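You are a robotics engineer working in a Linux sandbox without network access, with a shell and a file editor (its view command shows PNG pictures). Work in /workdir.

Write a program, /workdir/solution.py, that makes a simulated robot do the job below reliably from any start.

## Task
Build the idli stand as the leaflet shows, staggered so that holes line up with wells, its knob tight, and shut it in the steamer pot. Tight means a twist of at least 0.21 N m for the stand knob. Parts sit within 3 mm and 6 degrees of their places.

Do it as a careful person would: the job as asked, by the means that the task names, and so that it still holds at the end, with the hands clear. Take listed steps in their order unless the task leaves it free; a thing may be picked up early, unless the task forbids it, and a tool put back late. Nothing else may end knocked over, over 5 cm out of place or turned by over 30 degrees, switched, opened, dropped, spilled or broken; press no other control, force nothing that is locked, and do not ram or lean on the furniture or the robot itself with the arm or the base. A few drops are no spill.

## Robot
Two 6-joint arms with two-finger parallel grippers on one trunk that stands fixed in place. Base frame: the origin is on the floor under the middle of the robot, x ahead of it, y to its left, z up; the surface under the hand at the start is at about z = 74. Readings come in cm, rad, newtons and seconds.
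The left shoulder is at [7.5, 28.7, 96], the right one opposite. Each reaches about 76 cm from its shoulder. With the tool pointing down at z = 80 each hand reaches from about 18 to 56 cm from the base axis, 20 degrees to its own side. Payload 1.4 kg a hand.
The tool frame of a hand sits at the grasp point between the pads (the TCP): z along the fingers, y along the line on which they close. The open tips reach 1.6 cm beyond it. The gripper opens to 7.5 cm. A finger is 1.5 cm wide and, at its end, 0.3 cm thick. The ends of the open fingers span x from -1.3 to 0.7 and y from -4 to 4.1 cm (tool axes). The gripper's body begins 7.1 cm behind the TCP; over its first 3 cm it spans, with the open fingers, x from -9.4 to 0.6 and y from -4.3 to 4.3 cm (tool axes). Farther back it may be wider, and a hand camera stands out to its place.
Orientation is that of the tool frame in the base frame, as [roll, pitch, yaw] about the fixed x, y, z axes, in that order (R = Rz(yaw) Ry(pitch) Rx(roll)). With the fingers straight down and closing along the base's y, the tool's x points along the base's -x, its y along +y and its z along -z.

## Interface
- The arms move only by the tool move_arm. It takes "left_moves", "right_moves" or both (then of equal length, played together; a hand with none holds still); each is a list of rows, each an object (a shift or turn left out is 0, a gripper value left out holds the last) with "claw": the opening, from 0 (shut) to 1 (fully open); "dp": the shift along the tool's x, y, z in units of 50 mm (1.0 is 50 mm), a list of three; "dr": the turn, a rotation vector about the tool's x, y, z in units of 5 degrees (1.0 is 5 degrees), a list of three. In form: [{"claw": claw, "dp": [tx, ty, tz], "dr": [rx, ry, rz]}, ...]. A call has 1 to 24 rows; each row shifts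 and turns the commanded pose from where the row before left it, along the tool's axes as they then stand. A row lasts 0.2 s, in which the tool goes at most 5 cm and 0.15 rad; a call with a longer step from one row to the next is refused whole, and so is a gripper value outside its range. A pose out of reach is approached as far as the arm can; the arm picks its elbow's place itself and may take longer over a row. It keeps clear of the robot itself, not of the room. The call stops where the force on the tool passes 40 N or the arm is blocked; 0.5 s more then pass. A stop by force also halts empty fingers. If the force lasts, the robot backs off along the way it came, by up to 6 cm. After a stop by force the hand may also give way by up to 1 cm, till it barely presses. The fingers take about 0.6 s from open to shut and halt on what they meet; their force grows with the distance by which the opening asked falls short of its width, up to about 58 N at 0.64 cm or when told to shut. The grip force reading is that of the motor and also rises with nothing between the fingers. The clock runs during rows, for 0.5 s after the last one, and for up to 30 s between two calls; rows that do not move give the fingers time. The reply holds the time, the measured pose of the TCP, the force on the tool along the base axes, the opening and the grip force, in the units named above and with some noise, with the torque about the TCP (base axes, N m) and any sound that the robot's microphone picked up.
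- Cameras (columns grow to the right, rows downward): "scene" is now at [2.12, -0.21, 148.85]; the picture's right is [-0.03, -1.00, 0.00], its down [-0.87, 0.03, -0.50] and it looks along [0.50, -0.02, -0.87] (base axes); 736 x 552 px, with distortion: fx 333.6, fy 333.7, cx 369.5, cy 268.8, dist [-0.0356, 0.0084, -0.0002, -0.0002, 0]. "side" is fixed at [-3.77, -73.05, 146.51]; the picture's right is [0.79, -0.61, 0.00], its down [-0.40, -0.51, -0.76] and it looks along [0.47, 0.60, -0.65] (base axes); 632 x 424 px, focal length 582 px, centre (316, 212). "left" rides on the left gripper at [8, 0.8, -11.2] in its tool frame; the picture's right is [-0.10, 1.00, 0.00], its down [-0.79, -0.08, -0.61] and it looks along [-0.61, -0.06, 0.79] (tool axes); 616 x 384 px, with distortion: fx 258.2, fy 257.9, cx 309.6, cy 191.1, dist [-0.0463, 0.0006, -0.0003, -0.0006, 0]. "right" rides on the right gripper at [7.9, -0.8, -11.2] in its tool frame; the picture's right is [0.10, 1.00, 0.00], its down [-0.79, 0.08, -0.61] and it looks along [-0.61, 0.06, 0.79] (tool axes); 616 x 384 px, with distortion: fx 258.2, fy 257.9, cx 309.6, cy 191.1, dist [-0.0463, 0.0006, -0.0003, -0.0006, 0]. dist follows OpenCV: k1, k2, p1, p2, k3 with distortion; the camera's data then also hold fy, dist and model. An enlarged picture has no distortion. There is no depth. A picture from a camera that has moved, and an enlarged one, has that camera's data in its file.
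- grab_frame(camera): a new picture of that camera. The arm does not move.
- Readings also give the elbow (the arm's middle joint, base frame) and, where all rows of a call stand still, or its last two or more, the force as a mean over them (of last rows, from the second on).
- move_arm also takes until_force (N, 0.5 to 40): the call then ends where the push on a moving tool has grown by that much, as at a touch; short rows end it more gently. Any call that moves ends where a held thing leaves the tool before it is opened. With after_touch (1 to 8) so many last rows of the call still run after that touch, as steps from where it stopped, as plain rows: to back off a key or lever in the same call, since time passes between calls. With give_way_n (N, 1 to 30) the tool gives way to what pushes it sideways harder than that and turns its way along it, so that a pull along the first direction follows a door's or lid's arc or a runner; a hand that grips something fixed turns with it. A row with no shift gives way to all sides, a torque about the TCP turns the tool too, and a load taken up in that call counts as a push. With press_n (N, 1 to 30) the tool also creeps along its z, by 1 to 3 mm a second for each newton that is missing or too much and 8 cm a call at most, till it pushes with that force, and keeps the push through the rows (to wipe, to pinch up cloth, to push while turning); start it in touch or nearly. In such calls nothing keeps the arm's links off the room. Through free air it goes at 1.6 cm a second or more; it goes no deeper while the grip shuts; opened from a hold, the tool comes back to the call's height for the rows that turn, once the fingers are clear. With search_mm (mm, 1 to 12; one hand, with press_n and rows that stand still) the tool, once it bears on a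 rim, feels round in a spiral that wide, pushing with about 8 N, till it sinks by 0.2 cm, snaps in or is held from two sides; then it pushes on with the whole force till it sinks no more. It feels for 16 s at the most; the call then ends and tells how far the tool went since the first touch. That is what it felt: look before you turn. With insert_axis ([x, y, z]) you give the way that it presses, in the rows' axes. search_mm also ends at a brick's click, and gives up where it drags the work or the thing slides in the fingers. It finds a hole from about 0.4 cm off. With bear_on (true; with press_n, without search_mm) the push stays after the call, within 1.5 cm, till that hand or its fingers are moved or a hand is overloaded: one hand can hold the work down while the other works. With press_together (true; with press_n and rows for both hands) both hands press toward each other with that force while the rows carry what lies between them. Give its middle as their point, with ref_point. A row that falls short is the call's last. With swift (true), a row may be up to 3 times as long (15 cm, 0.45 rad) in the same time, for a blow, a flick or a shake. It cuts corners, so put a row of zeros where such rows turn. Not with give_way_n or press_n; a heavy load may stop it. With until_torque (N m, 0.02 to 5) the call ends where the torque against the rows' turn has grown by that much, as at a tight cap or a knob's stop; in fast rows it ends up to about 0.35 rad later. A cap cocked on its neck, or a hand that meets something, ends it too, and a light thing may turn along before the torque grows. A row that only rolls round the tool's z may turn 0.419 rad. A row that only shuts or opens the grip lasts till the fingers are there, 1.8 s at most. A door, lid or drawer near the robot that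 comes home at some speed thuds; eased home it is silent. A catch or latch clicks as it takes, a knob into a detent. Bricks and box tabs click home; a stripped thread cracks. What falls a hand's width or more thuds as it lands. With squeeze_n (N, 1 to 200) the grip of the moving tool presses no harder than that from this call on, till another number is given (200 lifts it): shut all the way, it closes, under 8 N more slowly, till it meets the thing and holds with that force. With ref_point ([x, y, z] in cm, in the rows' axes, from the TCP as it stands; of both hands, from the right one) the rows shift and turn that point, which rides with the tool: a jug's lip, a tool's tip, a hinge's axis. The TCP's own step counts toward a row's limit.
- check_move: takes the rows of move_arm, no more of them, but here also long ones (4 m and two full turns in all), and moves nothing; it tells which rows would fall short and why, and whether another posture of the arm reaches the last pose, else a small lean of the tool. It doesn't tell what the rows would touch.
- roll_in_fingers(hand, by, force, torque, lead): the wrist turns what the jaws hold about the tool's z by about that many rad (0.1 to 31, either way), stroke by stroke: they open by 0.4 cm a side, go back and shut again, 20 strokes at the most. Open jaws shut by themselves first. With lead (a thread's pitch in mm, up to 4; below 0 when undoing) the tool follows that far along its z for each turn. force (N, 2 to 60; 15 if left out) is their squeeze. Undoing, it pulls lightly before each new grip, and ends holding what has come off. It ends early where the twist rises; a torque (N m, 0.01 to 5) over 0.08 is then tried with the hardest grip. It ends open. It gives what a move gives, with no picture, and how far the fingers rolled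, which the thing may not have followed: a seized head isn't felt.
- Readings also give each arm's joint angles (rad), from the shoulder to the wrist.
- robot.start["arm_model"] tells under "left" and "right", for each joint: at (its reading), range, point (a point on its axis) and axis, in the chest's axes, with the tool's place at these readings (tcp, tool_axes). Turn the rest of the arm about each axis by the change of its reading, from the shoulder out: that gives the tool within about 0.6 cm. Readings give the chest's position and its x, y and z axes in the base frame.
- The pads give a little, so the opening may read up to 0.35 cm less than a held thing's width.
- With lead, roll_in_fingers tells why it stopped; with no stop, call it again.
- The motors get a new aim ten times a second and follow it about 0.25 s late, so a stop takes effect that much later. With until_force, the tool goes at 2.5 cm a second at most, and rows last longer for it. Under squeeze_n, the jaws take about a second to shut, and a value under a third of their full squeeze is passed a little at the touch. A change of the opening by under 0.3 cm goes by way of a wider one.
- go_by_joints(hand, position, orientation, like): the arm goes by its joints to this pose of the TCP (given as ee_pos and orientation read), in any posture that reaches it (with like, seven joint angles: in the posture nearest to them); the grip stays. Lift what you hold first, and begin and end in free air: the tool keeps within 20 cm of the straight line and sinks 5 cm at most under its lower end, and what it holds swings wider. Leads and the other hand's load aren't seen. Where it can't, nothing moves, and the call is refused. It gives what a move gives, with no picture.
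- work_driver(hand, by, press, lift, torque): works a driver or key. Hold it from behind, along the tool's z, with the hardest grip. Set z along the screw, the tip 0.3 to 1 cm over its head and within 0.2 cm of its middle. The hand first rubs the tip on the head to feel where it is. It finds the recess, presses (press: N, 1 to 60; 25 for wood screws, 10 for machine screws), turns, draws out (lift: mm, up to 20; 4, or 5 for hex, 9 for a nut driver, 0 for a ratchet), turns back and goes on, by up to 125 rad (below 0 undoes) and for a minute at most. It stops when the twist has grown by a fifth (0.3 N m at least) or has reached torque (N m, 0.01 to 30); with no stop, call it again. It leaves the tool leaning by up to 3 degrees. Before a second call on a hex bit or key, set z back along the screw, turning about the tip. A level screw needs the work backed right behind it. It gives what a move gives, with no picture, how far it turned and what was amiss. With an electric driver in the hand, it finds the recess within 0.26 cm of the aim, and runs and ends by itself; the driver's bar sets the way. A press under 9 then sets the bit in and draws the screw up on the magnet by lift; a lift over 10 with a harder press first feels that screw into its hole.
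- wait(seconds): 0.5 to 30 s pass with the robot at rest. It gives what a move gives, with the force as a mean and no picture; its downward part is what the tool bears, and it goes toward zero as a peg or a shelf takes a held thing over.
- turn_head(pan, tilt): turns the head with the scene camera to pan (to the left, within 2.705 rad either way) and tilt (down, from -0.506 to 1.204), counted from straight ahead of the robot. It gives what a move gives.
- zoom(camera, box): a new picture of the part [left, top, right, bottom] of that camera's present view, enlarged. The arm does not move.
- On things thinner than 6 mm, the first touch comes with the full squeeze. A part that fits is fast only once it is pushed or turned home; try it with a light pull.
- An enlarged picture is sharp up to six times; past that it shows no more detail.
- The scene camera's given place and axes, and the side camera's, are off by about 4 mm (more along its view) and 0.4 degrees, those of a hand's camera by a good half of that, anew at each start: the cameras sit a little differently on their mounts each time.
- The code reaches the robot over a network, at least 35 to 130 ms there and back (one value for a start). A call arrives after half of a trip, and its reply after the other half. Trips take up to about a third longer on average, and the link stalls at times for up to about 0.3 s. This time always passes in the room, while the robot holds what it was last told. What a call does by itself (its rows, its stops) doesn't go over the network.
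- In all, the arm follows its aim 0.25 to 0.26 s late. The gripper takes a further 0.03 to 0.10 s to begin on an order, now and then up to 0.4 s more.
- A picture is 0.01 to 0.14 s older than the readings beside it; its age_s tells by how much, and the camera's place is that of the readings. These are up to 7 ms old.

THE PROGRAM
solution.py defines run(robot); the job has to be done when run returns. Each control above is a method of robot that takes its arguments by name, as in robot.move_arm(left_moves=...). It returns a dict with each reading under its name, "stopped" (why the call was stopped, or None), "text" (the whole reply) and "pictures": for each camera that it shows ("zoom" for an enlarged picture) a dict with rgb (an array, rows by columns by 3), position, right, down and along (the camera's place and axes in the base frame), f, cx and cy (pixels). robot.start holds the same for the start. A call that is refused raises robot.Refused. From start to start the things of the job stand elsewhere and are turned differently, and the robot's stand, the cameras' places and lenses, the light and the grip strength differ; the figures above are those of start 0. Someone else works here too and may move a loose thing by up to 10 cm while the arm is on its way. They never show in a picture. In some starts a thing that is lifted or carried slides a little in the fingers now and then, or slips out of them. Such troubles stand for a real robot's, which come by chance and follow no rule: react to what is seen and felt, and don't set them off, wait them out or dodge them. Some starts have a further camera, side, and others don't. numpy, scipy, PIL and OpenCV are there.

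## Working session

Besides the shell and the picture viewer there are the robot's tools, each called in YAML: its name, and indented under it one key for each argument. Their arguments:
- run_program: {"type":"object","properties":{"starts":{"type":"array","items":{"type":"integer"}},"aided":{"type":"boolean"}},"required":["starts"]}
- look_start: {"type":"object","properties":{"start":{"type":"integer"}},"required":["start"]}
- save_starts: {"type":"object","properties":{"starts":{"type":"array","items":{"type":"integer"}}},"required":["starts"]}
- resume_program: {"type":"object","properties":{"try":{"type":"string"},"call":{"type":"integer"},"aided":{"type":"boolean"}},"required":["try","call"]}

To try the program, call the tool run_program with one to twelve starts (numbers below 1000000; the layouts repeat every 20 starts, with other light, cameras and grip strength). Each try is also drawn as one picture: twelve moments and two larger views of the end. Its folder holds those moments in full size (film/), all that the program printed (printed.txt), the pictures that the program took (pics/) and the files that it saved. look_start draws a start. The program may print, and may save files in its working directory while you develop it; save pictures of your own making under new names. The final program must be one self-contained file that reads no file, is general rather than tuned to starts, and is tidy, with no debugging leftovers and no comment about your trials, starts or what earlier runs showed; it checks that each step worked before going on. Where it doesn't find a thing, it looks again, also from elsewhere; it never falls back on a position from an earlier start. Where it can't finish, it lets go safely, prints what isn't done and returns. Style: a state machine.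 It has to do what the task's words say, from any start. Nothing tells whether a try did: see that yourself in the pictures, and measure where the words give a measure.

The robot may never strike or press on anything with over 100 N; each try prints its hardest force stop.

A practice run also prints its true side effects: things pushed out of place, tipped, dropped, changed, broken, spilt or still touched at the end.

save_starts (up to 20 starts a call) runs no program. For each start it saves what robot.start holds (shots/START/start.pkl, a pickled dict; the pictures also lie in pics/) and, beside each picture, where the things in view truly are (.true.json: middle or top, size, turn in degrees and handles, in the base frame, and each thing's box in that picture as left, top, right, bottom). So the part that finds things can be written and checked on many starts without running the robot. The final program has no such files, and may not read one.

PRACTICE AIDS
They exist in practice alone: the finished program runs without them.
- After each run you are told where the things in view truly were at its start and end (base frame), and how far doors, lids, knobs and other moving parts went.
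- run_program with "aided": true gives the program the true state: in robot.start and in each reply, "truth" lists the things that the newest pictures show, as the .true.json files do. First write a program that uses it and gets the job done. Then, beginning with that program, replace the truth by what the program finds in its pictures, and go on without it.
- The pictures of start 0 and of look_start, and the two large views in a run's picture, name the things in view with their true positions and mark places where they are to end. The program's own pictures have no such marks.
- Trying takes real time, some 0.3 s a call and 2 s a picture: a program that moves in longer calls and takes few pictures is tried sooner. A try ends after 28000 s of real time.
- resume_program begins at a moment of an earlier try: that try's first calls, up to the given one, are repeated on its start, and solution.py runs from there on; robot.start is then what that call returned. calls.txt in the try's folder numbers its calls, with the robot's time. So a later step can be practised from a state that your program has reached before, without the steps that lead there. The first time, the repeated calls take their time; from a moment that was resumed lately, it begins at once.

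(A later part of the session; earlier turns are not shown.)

View /workdir/v/a.png

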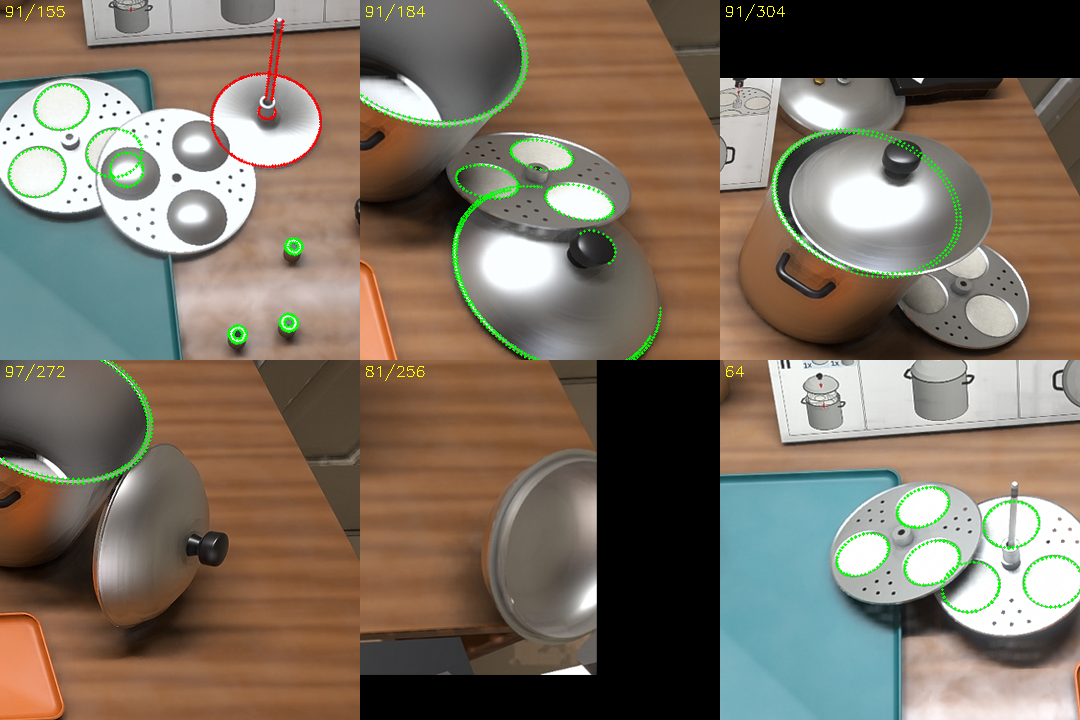

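```bash
cd /workdir && wc -l src/* && cat src/a_core.py src/c_things.py
```

```text
  162 src/a_core.py
  303 src/b_vision.py
  103 src/c_things.py
  267 src/d_arm.py
  241 src/e_plan.py
  282 src/f_scene.py
  665 src/g_job.py
 2023 total
"""Builds an idli stand as its leaflet shows and shuts it in the steamer pot.

Lengths are in cm and angles in rad. The world frame is the robot's base frame as the head
camera sees it, levelled on the plates that lie on the tray.
"""
import contextlib
import itertools
import time

import cv2
import numpy as np
from scipy.optimize import least_squares
from scipy.spatial import cKDTree
from scipy.spatial.transform import Rotation

UP = np.array([0.0, 0.0, 1.0])
DEG = np.pi / 180
TABLE = 74.0
TRAY_FLOOR = 0.4


class Trouble(Exception):
    """A step did not work; the state machine looks again and may try it anew."""


# ---------------------------------------------------------------- geometry

def rot_x(a):
    c, s = np.cos(a), np.sin(a)
    return np.array([[1.0, 0, 0], [0, c, -s], [0, s, c]])


def rot_y(a):
    c, s = np.cos(a), np.sin(a)
    return np.array([[c, 0, s], [0, 1.0, 0], [-s, 0, c]])


def rot_z(a):
    c, s = np.cos(a), np.sin(a)
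    return np.array([[c, -s, 0], [s, c, 0], [0, 0, 1.0]])


def from_rotvec(v):
    return cv2.Rodrigues(np.asarray(v, float))[0]


def to_rotvec(m):
    return Rotation.from_matrix(m).as_rotvec()


def wrap(a, period=2 * np.pi):
    return (a + period / 2) % period - period / 2


def flat(v):
    """Length of the level part of a vector."""
    v = np.asarray(v)
    return np.hypot(v[..., 0], v[..., 1])


def bearing(v):
    return np.arctan2(v[1], v[0])


def heading(a):
    return np.array([np.cos(a), np.sin(a), 0.0])


def ring(radius, z, count=12):
    angles = np.arange(count) * 2 * np.pi / count
    return np.column_stack([radius * np.cos(angles), radius * np.sin(angles), np.full(count, float(z))])


class Pose:
    """A rigid frame: its origin p and its axes, the columns of R."""

    def __init__(self, p, R=None):
        self.p = np.array(p, float)
        self.R = np.eye(3) if R is None else np.array(R, float)

    def __matmul__(self, other):
        return Pose(self.p + self.R @ other.p, self.R @ other.R)

    def inverse(self):
        return Pose(-self.R.T @ self.p, self.R.T)

    def apply(self, points):
        return np.asarray(points, float) @ self.R.T + self.p

    def local(self, points):
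        return (np.asarray(points, float) - self.p) @ self.R

    def shifted(self, by):
        return Pose(self.p + by, self.R)

    def nudged(self, twist):
        """Shifted by twist[:3] and turned about its origin by twist[3:], along the world's axes."""
        return Pose(self.p + twist[:3], from_rotvec(twist[3:]) @ self.R)

    def twist_from(self, other):
        return np.r_[self.p - other.p, to_rotvec(self.R @ other.R.T)]

    @property
    def yaw(self):
        return np.arctan2(self.R[1, 0] - self.R[0, 1], self.R[0, 0] + self.R[1, 1])

    @property
    def lean(self):
        return np.arccos(np.clip(self.R[2, 2], -1, 1))


def yawed(degrees):
    return [Pose(np.zeros(3), rot_z(angle * DEG)) for angle in degrees]


def leaning(radius):
    """Poses of a disc that stands on its rim, leaning every way."""
    return [Pose(radius * np.sin(lean) * UP, from_rotvec(lean * heading(direction)))
            for lean in np.arange(9, 64, 9) * DEG for direction in np.arange(0, 360, 24) * DEG]


def hand_axes(azimuth, tilt):
    """Tool axes with the fingers closing level and leaning from straight down toward an azimuth."""
    return rot_z(azimuth) @ rot_y(np.pi - tilt)


# ---------------------------------------------------------------- kinematics

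UPPER_ARM = 26.4
FOREARM = np.array([-6.0, 0.0, 24.5])
WRIST_LINK = 7.4
WRIST_TO_TCP = np.array([4.41, 0.0, 16.63])
JOINT_LOW = np.array([-2.58, -1.535, 0.45, -1.535, -1.535, -2.059])
JOINT_HIGH = np.array([2.58, 2.059, 3.054, 1.535, 1.535, 2.059])


def arm_frames(base, q):
    """Frames of the shoulder, the elbow, the two wrist joints and the TCP."""
    shoulder = Pose(base + 2.0 * heading(q[0]), rot_z(q[0]) @ rot_y(q[1]))
    elbow = Pose(shoulder.p + UPPER_ARM * shoulder.R[:, 2], shoulder.R @ rot_y(q[2]))
    pitch = Pose(elbow.apply(FOREARM), elbow.R @ rot_y(q[3]))
    wrist = Pose(pitch.p + WRIST_LINK * pitch.R[:, 2], pitch.R @ rot_x(q[4]) @ rot_z(q[5]))
    return shoulder, elbow, pitch, wrist, Pose(wrist.apply(WRIST_TO_TCP), wrist.R)


def arm_joints(base, tcp):
    """Joint angles for a pose of the TCP; out of reach the arm comes out stretched."""
    wrist = tcp.apply(-WRIST_TO_TCP) - base
    swing = bearing(wrist)
    m = rot_z(-swing) @ tcp.R
    pitch = np.arctan2(m[0, 2], m[2, 2]) % (2 * np.pi)
    out = flat(wrist) - 2.0 - WRIST_LINK * np.sin(pitch)
    up = wrist[2] - WRIST_LINK * np.cos(pitch)
    fore = np.hypot(FOREARM[0], FOREARM[2])
    cos_bend = (out ** 2 + up ** 2 - UPPER_ARM ** 2 - fore ** 2) / (2 * UPPER_ARM * fore)
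    bend = np.arccos(np.clip(cos_bend, -1, 1))
    lift = np.arctan2(out, up) - np.arctan2(fore * np.sin(bend), UPPER_ARM + fore * np.cos(bend))
    elbow = bend - np.arctan2(FOREARM[0], FOREARM[2])
    return np.array([swing, lift, elbow, pitch - lift - elbow,
                     -np.arcsin(np.clip(m[1, 2], -1, 1)), np.arctan2(m[1, 0], m[1, 1])])


# ---------------------------------------------------------------- the things

ROD_TOP = 16.3
COLLAR_TOP = 1.6
SPACER_HEIGHT = 2.0
HUB_HEIGHT = 1.3
TIER = SPACER_HEIGHT + HUB_HEIGHT
TIERS = 4
KNOB_SEAT = COLLAR_TOP + TIERS * TIER
THREAD_LENGTH = 0.6  # from where the knob rests on the thread to its seat
WELL_DEPTH = 1.0
PLATE_RADIUS = 7.65
POT_RIM = 15.5
POT_FLOOR = 0.4
LID_SEAT = 14.7
STAGGER, PLATE_PERIOD = 60 * DEG, 120 * DEG
WELLS = [4.35 * heading(angle * DEG) + 0.02 * UP for angle in (60, 180, 300)]
HOLES = np.array([radius * heading((angle + group) * DEG) + 0.1 * UP for group in (0, 120, 240)
                  for radius, angle in [(4.0, 0), (5.2, -8), (5.2, 8), (6.4, -14), (6.4, 0), (6.4, 14)]])


class Kind:
    """A round part; heights count from its foot, a plate's from the foot of its hub.

    body lists (radius, top) of upright cylinders that enclose it and hull (radius, height) of the
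    rings that lead when it is carried. outline is what the head sees of it and handle what a hand's
    camera sees. The fingers' tips take it at the height grip, where it is width thick.
    """

    def __init__(self, name, body, hull=(), outline=None, handle=None, grip=0.0, width=0.0, squeeze=0.0, weight=0.0):
        self.name, self.body, self.outline, self.handle = name, body, outline, handle or outline
        self.grip, self.width, self.squeeze, self.weight = grip, width, squeeze, weight
        self.hull = np.vstack([np.zeros((0, 3))] + [ring(r, z, 20 if r > 2 else 4) for r, z in hull])
        self.radius = max(radius for radius, _ in body)
        self.opening, self.small = width + 1.5, self.radius < 2


ROD_END = [(0.197, 16.3, 0, 0, 180), (0.197, 16.3, 0, 90, 180)]
ROD = Outline(0.025, ROD_END + [(0.287, 14.7, 0, 0, 70), (0.287, 14.7, 0, 5, 65)], [(0.29, 14.0, 16.1)])
ROD_IN_HUB = Outline(0.03, ROD_END + [(0.88, KNOB_SEAT, 0, 0, 150)], [(0.29, 15.0, 16.1), (0.9, 13.8, 14.7)])
THREADED_SPACER = Outline(0.04, [(0.765, 1.97, 0, 0, 150)], [(0.792, 0.3, 1.9)])
BARE_SEAT = Outline(0.04, [(0.377, 0, 0, 0, 100)], [(0.293, 0.2, 1.9)])
SPACER = Kind(
    "spacer", [(0.8, SPACER_HEIGHT)], [(0.8, 0)],
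    Outline(0.06, [(0.762, 1.97, 0, 0, 180), (0.395, 1.97, 0, 0, 180)]),
    Outline(0.04, [(0.783, 1.97, 0, 0, 180), (0.377, 1.97, 0, 0, 180), (0.795, 0, 0, 0, 80)], [(0.792, 0.1, 1.9)]),
    grip=1.1, width=1.6, squeeze=30, weight=0.2)
LYING_SPACER = Kind(  # its heights count from its middle
    "lying spacer", [(1.25, 0.8)], [(1.2, -0.76)],
    LyingOutline(0.06, 0.78, 1.98, yawed(range(-90, 90, 10))), LyingOutline(0.05, 0.78, 1.98),
    grip=-0.55, width=1.6, squeeze=30, weight=0.2)
PLATE = Kind(
    "plate", [(PLATE_RADIUS, 0.3), (0.9, HUB_HEIGHT)], [(PLATE_RADIUS, -0.2), (6.0, -WELL_DEPTH)],
    Outline(0.08, discs=[(well, 2.635) for well in WELLS], turns=yawed(range(-60, 60, 3))),
    grip=0.4, width=1.8, squeeze=50, weight=1.3)
KNOB = Kind(
    "knob", [(1.5, 3.3)], [(1.0, 0)],
    Outline(0.1, [(1.315, 2.962, 0.16, 90, 180), (1.478, 1.874, 0, 0, 80)], [(1.51, 1.95, 2.85)]),
    Outline(0.06, [(1.315, 2.962, 0.16, 90, 180), (1.478, 1.874, 0, 0, 80), (0.874, 0, 0, 0, 80)],
            [(1.51, 1.95, 2.85), (0.851, 0.1, 1.0)]),
    grip=1.7, width=3.0, squeeze=40, weight=0.2)
LID = Kind(
    "lid", [(9.1, 1.6), (7.5, 3.2), (5.0, 4.7), (1.7, 8.0)], [(9.1, 0)],
    Outline(0.1, [(8.99, 0.885, 0.123, 0, 130), (8.99, 0.885, -0.123, 0, 110), (1.22, 7.22, 0.35, 80, 180)]),
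    Outline(0.04, [(1.228, 7.185, 0.35, 90, 180), (1.354, 6.27, 0.2, 0, 90)], [(1.56, 6.5, 7.1)]),
    grip=6.0, width=3.2, squeeze=50, weight=2.2)
POT = Kind(
    "pot", [(9.1, POT_RIM)], outline=Outline(0.1, [(8.895, 15.44, 0.174, 0, 180), (8.895, 15.44, -0.174, 0, 180)]))
POT_HANDLE = Kind("pot handle", [(2.4, 13.5)])
STAND = Kind(
    "stand", [(5.6, 0.6), (1.0, COLLAR_TOP), (0.8, ROD_TOP)], [(5.6, 0), (PLATE_RADIUS, 2.6)],
    Outline(0.08, [(5.41, 0.33, 0, 0, 180), (0.82, 1.66, 0, 0, 130)], [(0.29, 4, 16)]), ROD,
    grip=ROD_TOP - 1.2, width=0.6, squeeze=58, weight=1.0)
BUILT_STAND = Kind(  # its heights count from the foot of its knob
    "built stand", [(PLATE_RADIUS, -1.0), (1.5, 3.3)], [(5.6, -KNOB_SEAT), (PLATE_RADIUS, -12.0), (PLATE_RADIUS, -6.0)],
    KNOB.handle, grip=1.9, width=3.0, squeeze=58, weight=6.3)

LEANING_RIM = {PLATE: Outline(0.25, [(7.6, 0.1, 0, 0, 180)], turns=leaning(7.6)),
               LID: Outline(0.25, [(9.05, 0.8, 0, 0, 130)], turns=leaning(9.05))}


class Thing:
    def __init__(self, kind, pose):
        self.kind, self.pose = kind, pose

    @property
    def p(self):
        return self.pose.p

    def cylinders(self):
        return [(*self.pose.apply(top * UP)[:2], radius, self.pose.apply(top * UP)[2] + radius * np.sin(self.pose.lean))
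                for radius, top in self.kind.body]


def plate_height(tier):
    """Of a plate's hub over the stand's foot; the lowest plate is tier 1."""
    return COLLAR_TOP + tier * TIER - HUB_HEIGHT


def deviations(level, height, lean, yaw=1e-3):
    return np.array([level, level, height, lean, lean, yaw])
```

```bash
cd /workdir && cat src/b_vision.py
```

```text
# ---------------------------------------------------------------- pictures

def picture_pose(picture):
    axes = np.column_stack([picture["right"], picture["down"], picture["along"]])
    return Pose(picture["position"], Rotation.from_matrix(axes).as_matrix())


class View:
    """A picture with its camera's pose in the world."""

    def __init__(self, picture, pose):
        self.pose = pose
        self.rgb = np.asarray(picture["rgb"], np.float32)
        self.size = np.array(self.rgb.shape[1::-1])
        self.focal = np.array([picture["f"], picture.get("fy", picture["f"])], float)
        self.centre = np.array([picture["cx"], picture["cy"]], float)
        self.dist = np.array(picture.get("dist", np.zeros(5)), float)

    def project(self, points):
        local = self.pose.local(points)
        xy = local[..., :2] / np.maximum(local[..., 2:], 0.1)
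        if self.dist.any():
            r2 = np.minimum((xy ** 2).sum(-1, keepdims=True), 3.0)
            xy = xy * (1 + self.dist[0] * r2 + self.dist[1] * r2 ** 2)
        return xy * self.focal + self.centre

    def inside(self, pixels, margin=2):
        return ((pixels >= margin) & (pixels < self.size - margin)).all(-1)

    def scale(self, point):
        """Pixels to the cm at a point."""
        return self.focal[0] / max(self.pose.local(point)[2], 1.0)

    def sample(self, pixels, image=None):
        pixels = np.asarray(pixels, np.float32)
        return cv2.remap(self.rgb if image is None else image, pixels[..., 0], pixels[..., 1],
                         cv2.INTER_LINEAR, borderMode=cv2.BORDER_REPLICATE)

    def grey(self, points):
        return self.sample(self.project(points)[None])[0].mean(1)

    def darkness(self, point, inner, outer):
        """How much darker a level ring about a point is than a wider one, from 0 to 1."""
        inside, outside = (np.median(self.grey(point + ring(radius, 0, 24))) for radius in (inner, outer))
        return 1 - (inside + 5) / (outside + 5)

    def dark_spots(self, point):
        """Middles of the dark spots on bright ground that would be under 1 cm wide at a point."""
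        grey, width = self.rgb.mean(2), max(9, self.scale(point))
        kernel = cv2.getStructuringElement(cv2.MORPH_ELLIPSE, (int(width) | 1,) * 2)
        ground = cv2.morphologyEx(grey, cv2.MORPH_CLOSE, kernel)
        depth = ground - grey
        mask = (depth > 0.25 * ground) & (ground > 60)
        count, labels, stats, _ = cv2.connectedComponentsWithStats(mask.astype(np.uint8))
        rows, cols = np.nonzero(mask)
        label, weight = labels[rows, cols], depth[rows, cols]
        total = np.bincount(label, weight, count) + 1e-9
        middles = np.column_stack([np.bincount(label, weight * cols, count) / total,
                                   np.bincount(label, weight * rows, count) / total])
        w, h, area = stats[:, 2], stats[:, 3], stats[:, 4]
        return middles[(area >= 4) & (np.maximum(w, h) < width) & (area > 0.45 * w * h)]


def edge_field(rgb, floor=3.0):
    """Each pixel's edge as a complex number: up to 1 long, at twice the angle of its gradient."""
    soft = cv2.GaussianBlur(rgb, (0, 0), 0.8)
    dx, dy = cv2.Sobel(soft, -1, 1, 0, scale=0.125), cv2.Sobel(soft, -1, 0, 1, scale=0.125)
    xx, yy, xy = ((a * b).sum(2) for a, b in ((dx, dx), (dy, dy), (dx, dy)))
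    noise = floor * (0.3 + soft.mean(2) / 150)
    return (xx - yy + 2j * xy) / (xx + yy + 3 * noise ** 2)


def refine(view, pose, twist, points, targets, normals, noise, sigma):
    """Improves the twist of a frame so that its points fall on target pixels, along the normals."""
    for _ in range(3):
        moved = pose.nudged(twist)
        world = moved.apply(points)
        pixels = view.project(world)
        slope = np.column_stack([((view.project(world + 0.01 * axis) - pixels) * normals).sum(1) / 0.01
                                 for axis in np.eye(3)])
        jacobian = np.c_[slope, np.cross(world - moved.p, slope)] * sigma / noise
        miss = ((targets - pixels) * normals).sum(1) / noise
        weighted = jacobian.T / (1 + (miss / 2) ** 2)
        twist = twist + sigma * np.linalg.solve(weighted @ jacobian + np.eye(6), weighted @ miss - twist / sigma)
    return twist


def fit_spots(view, spots, pose, points, sigma, reach, rolls=(0.0,)):
    """Moves a frame till its points fall on spots in the picture.

    sigma holds the prior's six deviations, reach how many pixels the guess may be off and rolls
    the turns of the picture to try. Returns the frame and the mask of the points that were matched.
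    """
    scale = view.scale(pose.apply(points.mean(0)))
    best = pose, np.zeros(len(points), bool)
    if len(spots) < 6:
        return best
    tree, guess, leads = cKDTree(spots), view.project(pose.apply(points)), []
    for roll in rolls:
        rolled = (guess - guess.mean(0)) @ rot_z(roll)[:2, :2] + guess.mean(0)
        shifts = (spots[None] - rolled[:, None]).reshape(-1, 2)
        shifts = shifts[np.hypot(*shifts.T) < reach]
        if len(shifts):
            votes = cKDTree(shifts).query_ball_point(shifts, 0.35 * scale, return_length=True)
            for _ in range(3):
                shift = shifts[np.argmax(votes)]
                leads.append((votes.max(), rolled + shift))
                votes = np.where(np.hypot(*(shifts - shift).T) < 0.6 * scale, 0, votes)
    tight = max(1.2, 0.06 * scale)
    for _, pixels in sorted(leads, key=lambda lead: -lead[0])[:8]:
        twist = np.zeros(6)
        for gate in (0.45 * scale, 0.45 * scale, 0.4 * scale, 0.3 * scale, 0.15 * scale, tight):
            gap, nearest = tree.query(pixels)
            used = gap < gate
            if used.sum() < 5:
                break
            twist = refine(view, pose, twist, points[used].repeat(2, 0), spots[nearest[used]].repeat(2, 0),
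                           np.tile(np.eye(2), (used.sum(), 1)), 0.25 * gate, sigma)
            pixels = view.project(pose.nudged(twist).apply(points))
        else:
            used = tree.query(pixels)[0] < tight
            if used.sum() > best[1].sum():
                best = pose.nudged(twist), used
    return best


class Outline:
    """The edges that a round thing shows.

    An arc (radius, height, bulge, first, last) runs between two angles, in degrees from its point
    nearest the camera, on both sides; a bead's outline bulges out, or in, by the bead's radius.
    A wall (radius, low, high) gives the two upright edges of a cylinder. Or else bright discs
    (middle, radius) lie round the axis and tell how the thing is turned. grain is the finest detail
    that counts; turns are the changes of a guessed pose that a search tries.
    """

    def __init__(self, grain, arcs=(), walls=(), discs=(), turns=None):
        self.grain, self.arcs, self.walls, self.discs, self.turns = grain, arcs, walls, discs, turns or yawed([0])
        self.middle = np.mean([arc[1] for arc in arcs] + [middle[2] for middle, _ in discs]) * UP

    def seen_from(self, eye):
        """Points on the edges and the edges' directions, for a camera at a point of the thing's frame."""
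        points, tangents = [], []
        for radius, height, bulge, first, last in self.arcs:
            count = int(np.clip((last - first) * DEG * radius / (3 * self.grain), 3, 60))
            angles = (first + (last - first) * (np.arange(count) + 0.5) / count) * DEG
            angles = bearing(eye) + np.r_[angles, -angles]
            out = np.column_stack([np.cos(angles), np.sin(angles), 0 * angles])
            middle, along = radius * out + height * UP, np.cross(UP, out)
            across = np.cross(along, eye - middle) * np.sign(eye[2] - height)
            points.append(middle + bulge * across / np.linalg.norm(across, axis=1, keepdims=True))
            tangents.append(along)
        for radius, low, high in self.walls:
            heights = np.linspace(low, high, int(np.clip((high - low) / (3 * self.grain), 3, 30)))
            for side in (-1, 1):
                foot = radius * heading(bearing(eye) + side * np.arccos(min(radius / flat(eye), 1)))
                points.append(foot + heights[:, None] * UP)
                tangents.append(np.tile(UP, (len(heights), 1)))
        for middle, radius in self.discs:
            points.append(middle + ring(radius, 0, 40))
            tangents.append(np.cross(UP, ring(1, 0, 40)))
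        return np.vstack(points), np.vstack(tangents)

    def in_picture(self, view, pose):
        """The edges' points in the thing's frame, their pixels and their normals in the picture."""
        points, tangents = self.seen_from(pose.local(view.pose.p))
        pixels = view.project(pose.apply(points))
        along = view.project(pose.apply(points + 0.01 * tangents)) - pixels
        return points, pixels, along[:, ::-1] * [1, -1] / (np.linalg.norm(along, axis=1, keepdims=True) + 1e-9)

    def search(self, view, pose, reach):
        """The turned pose and the shift in the picture, up to a reach in cm, that lay the outline best on edges."""
        scale = view.scale(pose.apply(self.middle))
        shrink = max(self.grain * scale / 1.2, 1.0)
        span = int(reach * scale / shrink) + 1
        field = edge_field(cv2.resize(view.rgb, None, fx=1 / shrink, fy=1 / shrink, interpolation=cv2.INTER_AREA))
        field = np.pad(field, 2 * span + 2)
        poses = [pose @ turn for turn in self.turns]
        totals = np.zeros((len(poses), 2 * span + 1, 2 * span + 1))
        for turned, total in zip(poses, totals):
            _, pixels, normals = self.in_picture(view, turned)
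            corners = np.round((pixels + 0.5) / shrink - 0.5).astype(int) + span + 2
            for (x, y), slant in zip(corners, (normals @ [1, -1j]) ** 2):
                window = field[max(y, 0):y + 2 * span + 1, max(x, 0):x + 2 * span + 1]
                if window.shape == total.shape:
                    total += (window * slant).real
        offsets = np.moveaxis(np.mgrid[-span:span + 1, -span:span + 1][::-1], 0, -1)
        totals *= 1 - 0.15 * (offsets ** 2).sum(-1) / span ** 2
        best, row, column = np.unravel_index(np.argmax(totals), totals.shape)
        return poses[best], offsets[row, column] * shrink

    def fit(self, view, pose, sigma, reach):
        """Moves a pose till the outline lies on the picture's edges; also tells what share of it does."""
        grain = max(self.grain * view.scale(pose.apply(self.middle)), 1.2)
        soft = cv2.GaussianBlur(view.rgb, (0, 0), max(0.25 * grain, 0.7))
        (pose, shift), twist, share = self.search(view, pose, reach), np.zeros(6), 0.0
        for gate in np.array([7.0, 5.0, 3.0] * bool(self.discs) + [2.0, 2.0, 1.5, 1.0, 0.7, 0.5]) * grain:
            points, pixels, normals = self.in_picture(view, pose.nudged(twist))
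            pixels, shift = pixels + shift, 0
            offsets, found = nearest_edges(view, soft, pixels, normals, gate, bool(self.discs))
            if found.sum() < 8:
                return pose, 0.0
            share = found.mean()
            twist = refine(view, pose, twist, points[found], (pixels + offsets[:, None] * normals)[found],
                           normals[found], 0.4 * gate, sigma)
        return pose.nudged(twist), share


class LyingOutline(Outline):
    """The edges of a sleeve that lies along the x axis of its frame, about the origin."""

    def __init__(self, grain, radius, length, turns=None):
        super().__init__(grain, [(radius, length / 2, 0, 0, 180), (radius, -length / 2, 0, 0, 85)],
                         [(radius, -0.45 * length, 0.45 * length)] * 2, turns=turns)

    def seen_from(self, eye):
        axes = rot_y(np.copysign(np.pi / 2, eye[0]))
        return [vectors @ axes.T for vectors in super().seen_from(eye @ axes)]


def nearest_edges(view, image, pixels, normals, gate, rising):
    """For each pixel, how far along its normal a clear edge that runs its way lies, and whether one does.

    With rising, only edges count across which the picture gets brighter along the normal.
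    """
    steps = np.linspace(-gate - 1.5, gate + 1.5, 31)
    line = pixels[:, None] + steps[:, None] * normals[:, None]

    def slope(direction):
        ahead, behind = (view.sample(line + sign * direction[:, None], image) for sign in (0.7, -0.7))
        return (ahead - behind) / (0.3 + (ahead + behind).mean(2, keepdims=True) / 300)

    across, along = slope(normals), slope(normals[:, ::-1] * [1, -1])
    across, along = np.linalg.norm(np.maximum(across, 0) if rising else across, axis=2), np.linalg.norm(along, axis=2)
    before, here, after = across[:, :-2], across[:, 1:-1], across[:, 2:]
    peaks = (here >= before) & (here > after) & (here > 4.0) & (along[:, 1:-1] < 0.55 * here)
    offsets = steps[1:-1] + (steps[1] - steps[0]) * (after - before) / np.maximum(4 * here - 2 * (before + after), 1e-6)
    merit = np.where(peaks & (np.abs(offsets) < gate), np.sqrt(here) * np.exp(-(offsets / (gate + 1)) ** 2), 0)
    best = np.arange(len(pixels)), merit.argmax(1)
    return offsets[best], (merit[best] > 0) & view.inside(pixels, gate + 2)


class Chart:
    """The table from straight above, put together from enlarged pictures taken from one place."""

    CORNER, CELL, SHAPE = np.array([10.0, -80.0]), 0.1, (900, 1400)

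    def __init__(self, views):
        self.views, self.eye, self.fields = views, views[0].pose.p, {}
        self.rgb = np.zeros(self.SHAPE + (3,), np.float32)
        to_table = np.array([[0, self.CELL, self.CORNER[0]], [self.CELL, 0, self.CORNER[1]], [0, 0, TABLE]])
        for view in views:
            lens = np.array([[view.focal[0], 0, view.centre[0]], [0, view.focal[1], view.centre[1]], [0, 0, 1]])
            warp = lens @ view.pose.R.T @ (to_table - np.outer(self.eye, [0, 0, 1]))
            cv2.warpPerspective(view.rgb, warp, self.SHAPE[::-1], self.rgb,
                                cv2.INTER_LINEAR | cv2.WARP_INVERSE_MAP, cv2.BORDER_TRANSPARENT)

    def swell(self, height):
        """How much larger than life the chart shows what is at a height over the table."""
        return (self.eye[2] - TABLE) / (self.eye[2] - TABLE - height)

    def field(self, shrink):
        if shrink not in self.fields:
            small = cv2.resize(self.rgb, None, fx=1 / shrink, fy=1 / shrink, interpolation=cv2.INTER_AREA)
            self.fields[shrink] = edge_field(small, 3.0 * np.sqrt(shrink))
        return self.fields[shrink]

    def rings(self, radii, height, shrink):
        """For each cell, how clearly level rings at a height show about it, from 0 to 1."""
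        radii = np.array(radii) * self.swell(height) / (self.CELL * shrink)
        half = int(radii.max()) + 3
        rows, cols = np.mgrid[-half:half + 1, -half:half + 1]
        weight = sum(np.exp(-(np.hypot(rows, cols) - radius) ** 2 / 0.8) for radius in radii)
        kernel = weight / weight.sum() * np.exp(2j * np.arctan2(rows, cols))
        field = self.field(shrink)
        return sum(cv2.filter2D(part(field), -1, part(kernel), borderType=cv2.BORDER_CONSTANT)
                   for part in (np.real, np.imag))

    def peaks(self, score, height, least, apart):
        """Where the feet of the things stand that score best, with their scores."""
        shrink = self.SHAPE[0] / len(score)
        size = int(apart / (self.CELL * shrink)) | 1
        cells = np.argwhere((score > least) & (score == cv2.dilate(score, np.ones((size, size)))))
        places = self.CORNER + ((cells + 0.5) * shrink - 0.5) * self.CELL
        places = self.eye[:2] + (places - self.eye[:2]) / self.swell(height)
        return sorted(((score[tuple(cell)], np.r_[place, TABLE]) for cell, place in zip(cells, places)),
                      key=lambda peak: -peak[0])

    def bare_table(self, seeds):
        """For every other cell, whether it shows the same even surface as most of a ring of seeds."""
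        small = cv2.resize(self.rgb, None, fx=0.5, fy=0.5, interpolation=cv2.INTER_AREA)
        logs = np.log(cv2.GaussianBlur(small, (0, 0), 0.8) + 16)
        tones = np.dstack([logs.mean(2), 2 * (logs[..., 0] - logs[..., 2])])
        rough = np.linalg.norm(cv2.morphologyEx(tones, cv2.MORPH_GRADIENT, np.ones((3, 3))), axis=2)
        even = cv2.erode((rough < 0.17).astype(np.uint8), np.ones((3, 3)))
        labels = cv2.connectedComponents(even, connectivity=4)[1]
        keep = []
        for points in seeds:
            cells = np.clip((points[:, :2] - self.CORNER) / (2 * self.CELL), 0, np.array(even.shape) - 1).astype(int)
            keep.append(np.bincount(labels[cells[:, 0], cells[:, 1]], minlength=2)[1:].argmax() + 1)
        return np.isin(labels, keep)
```

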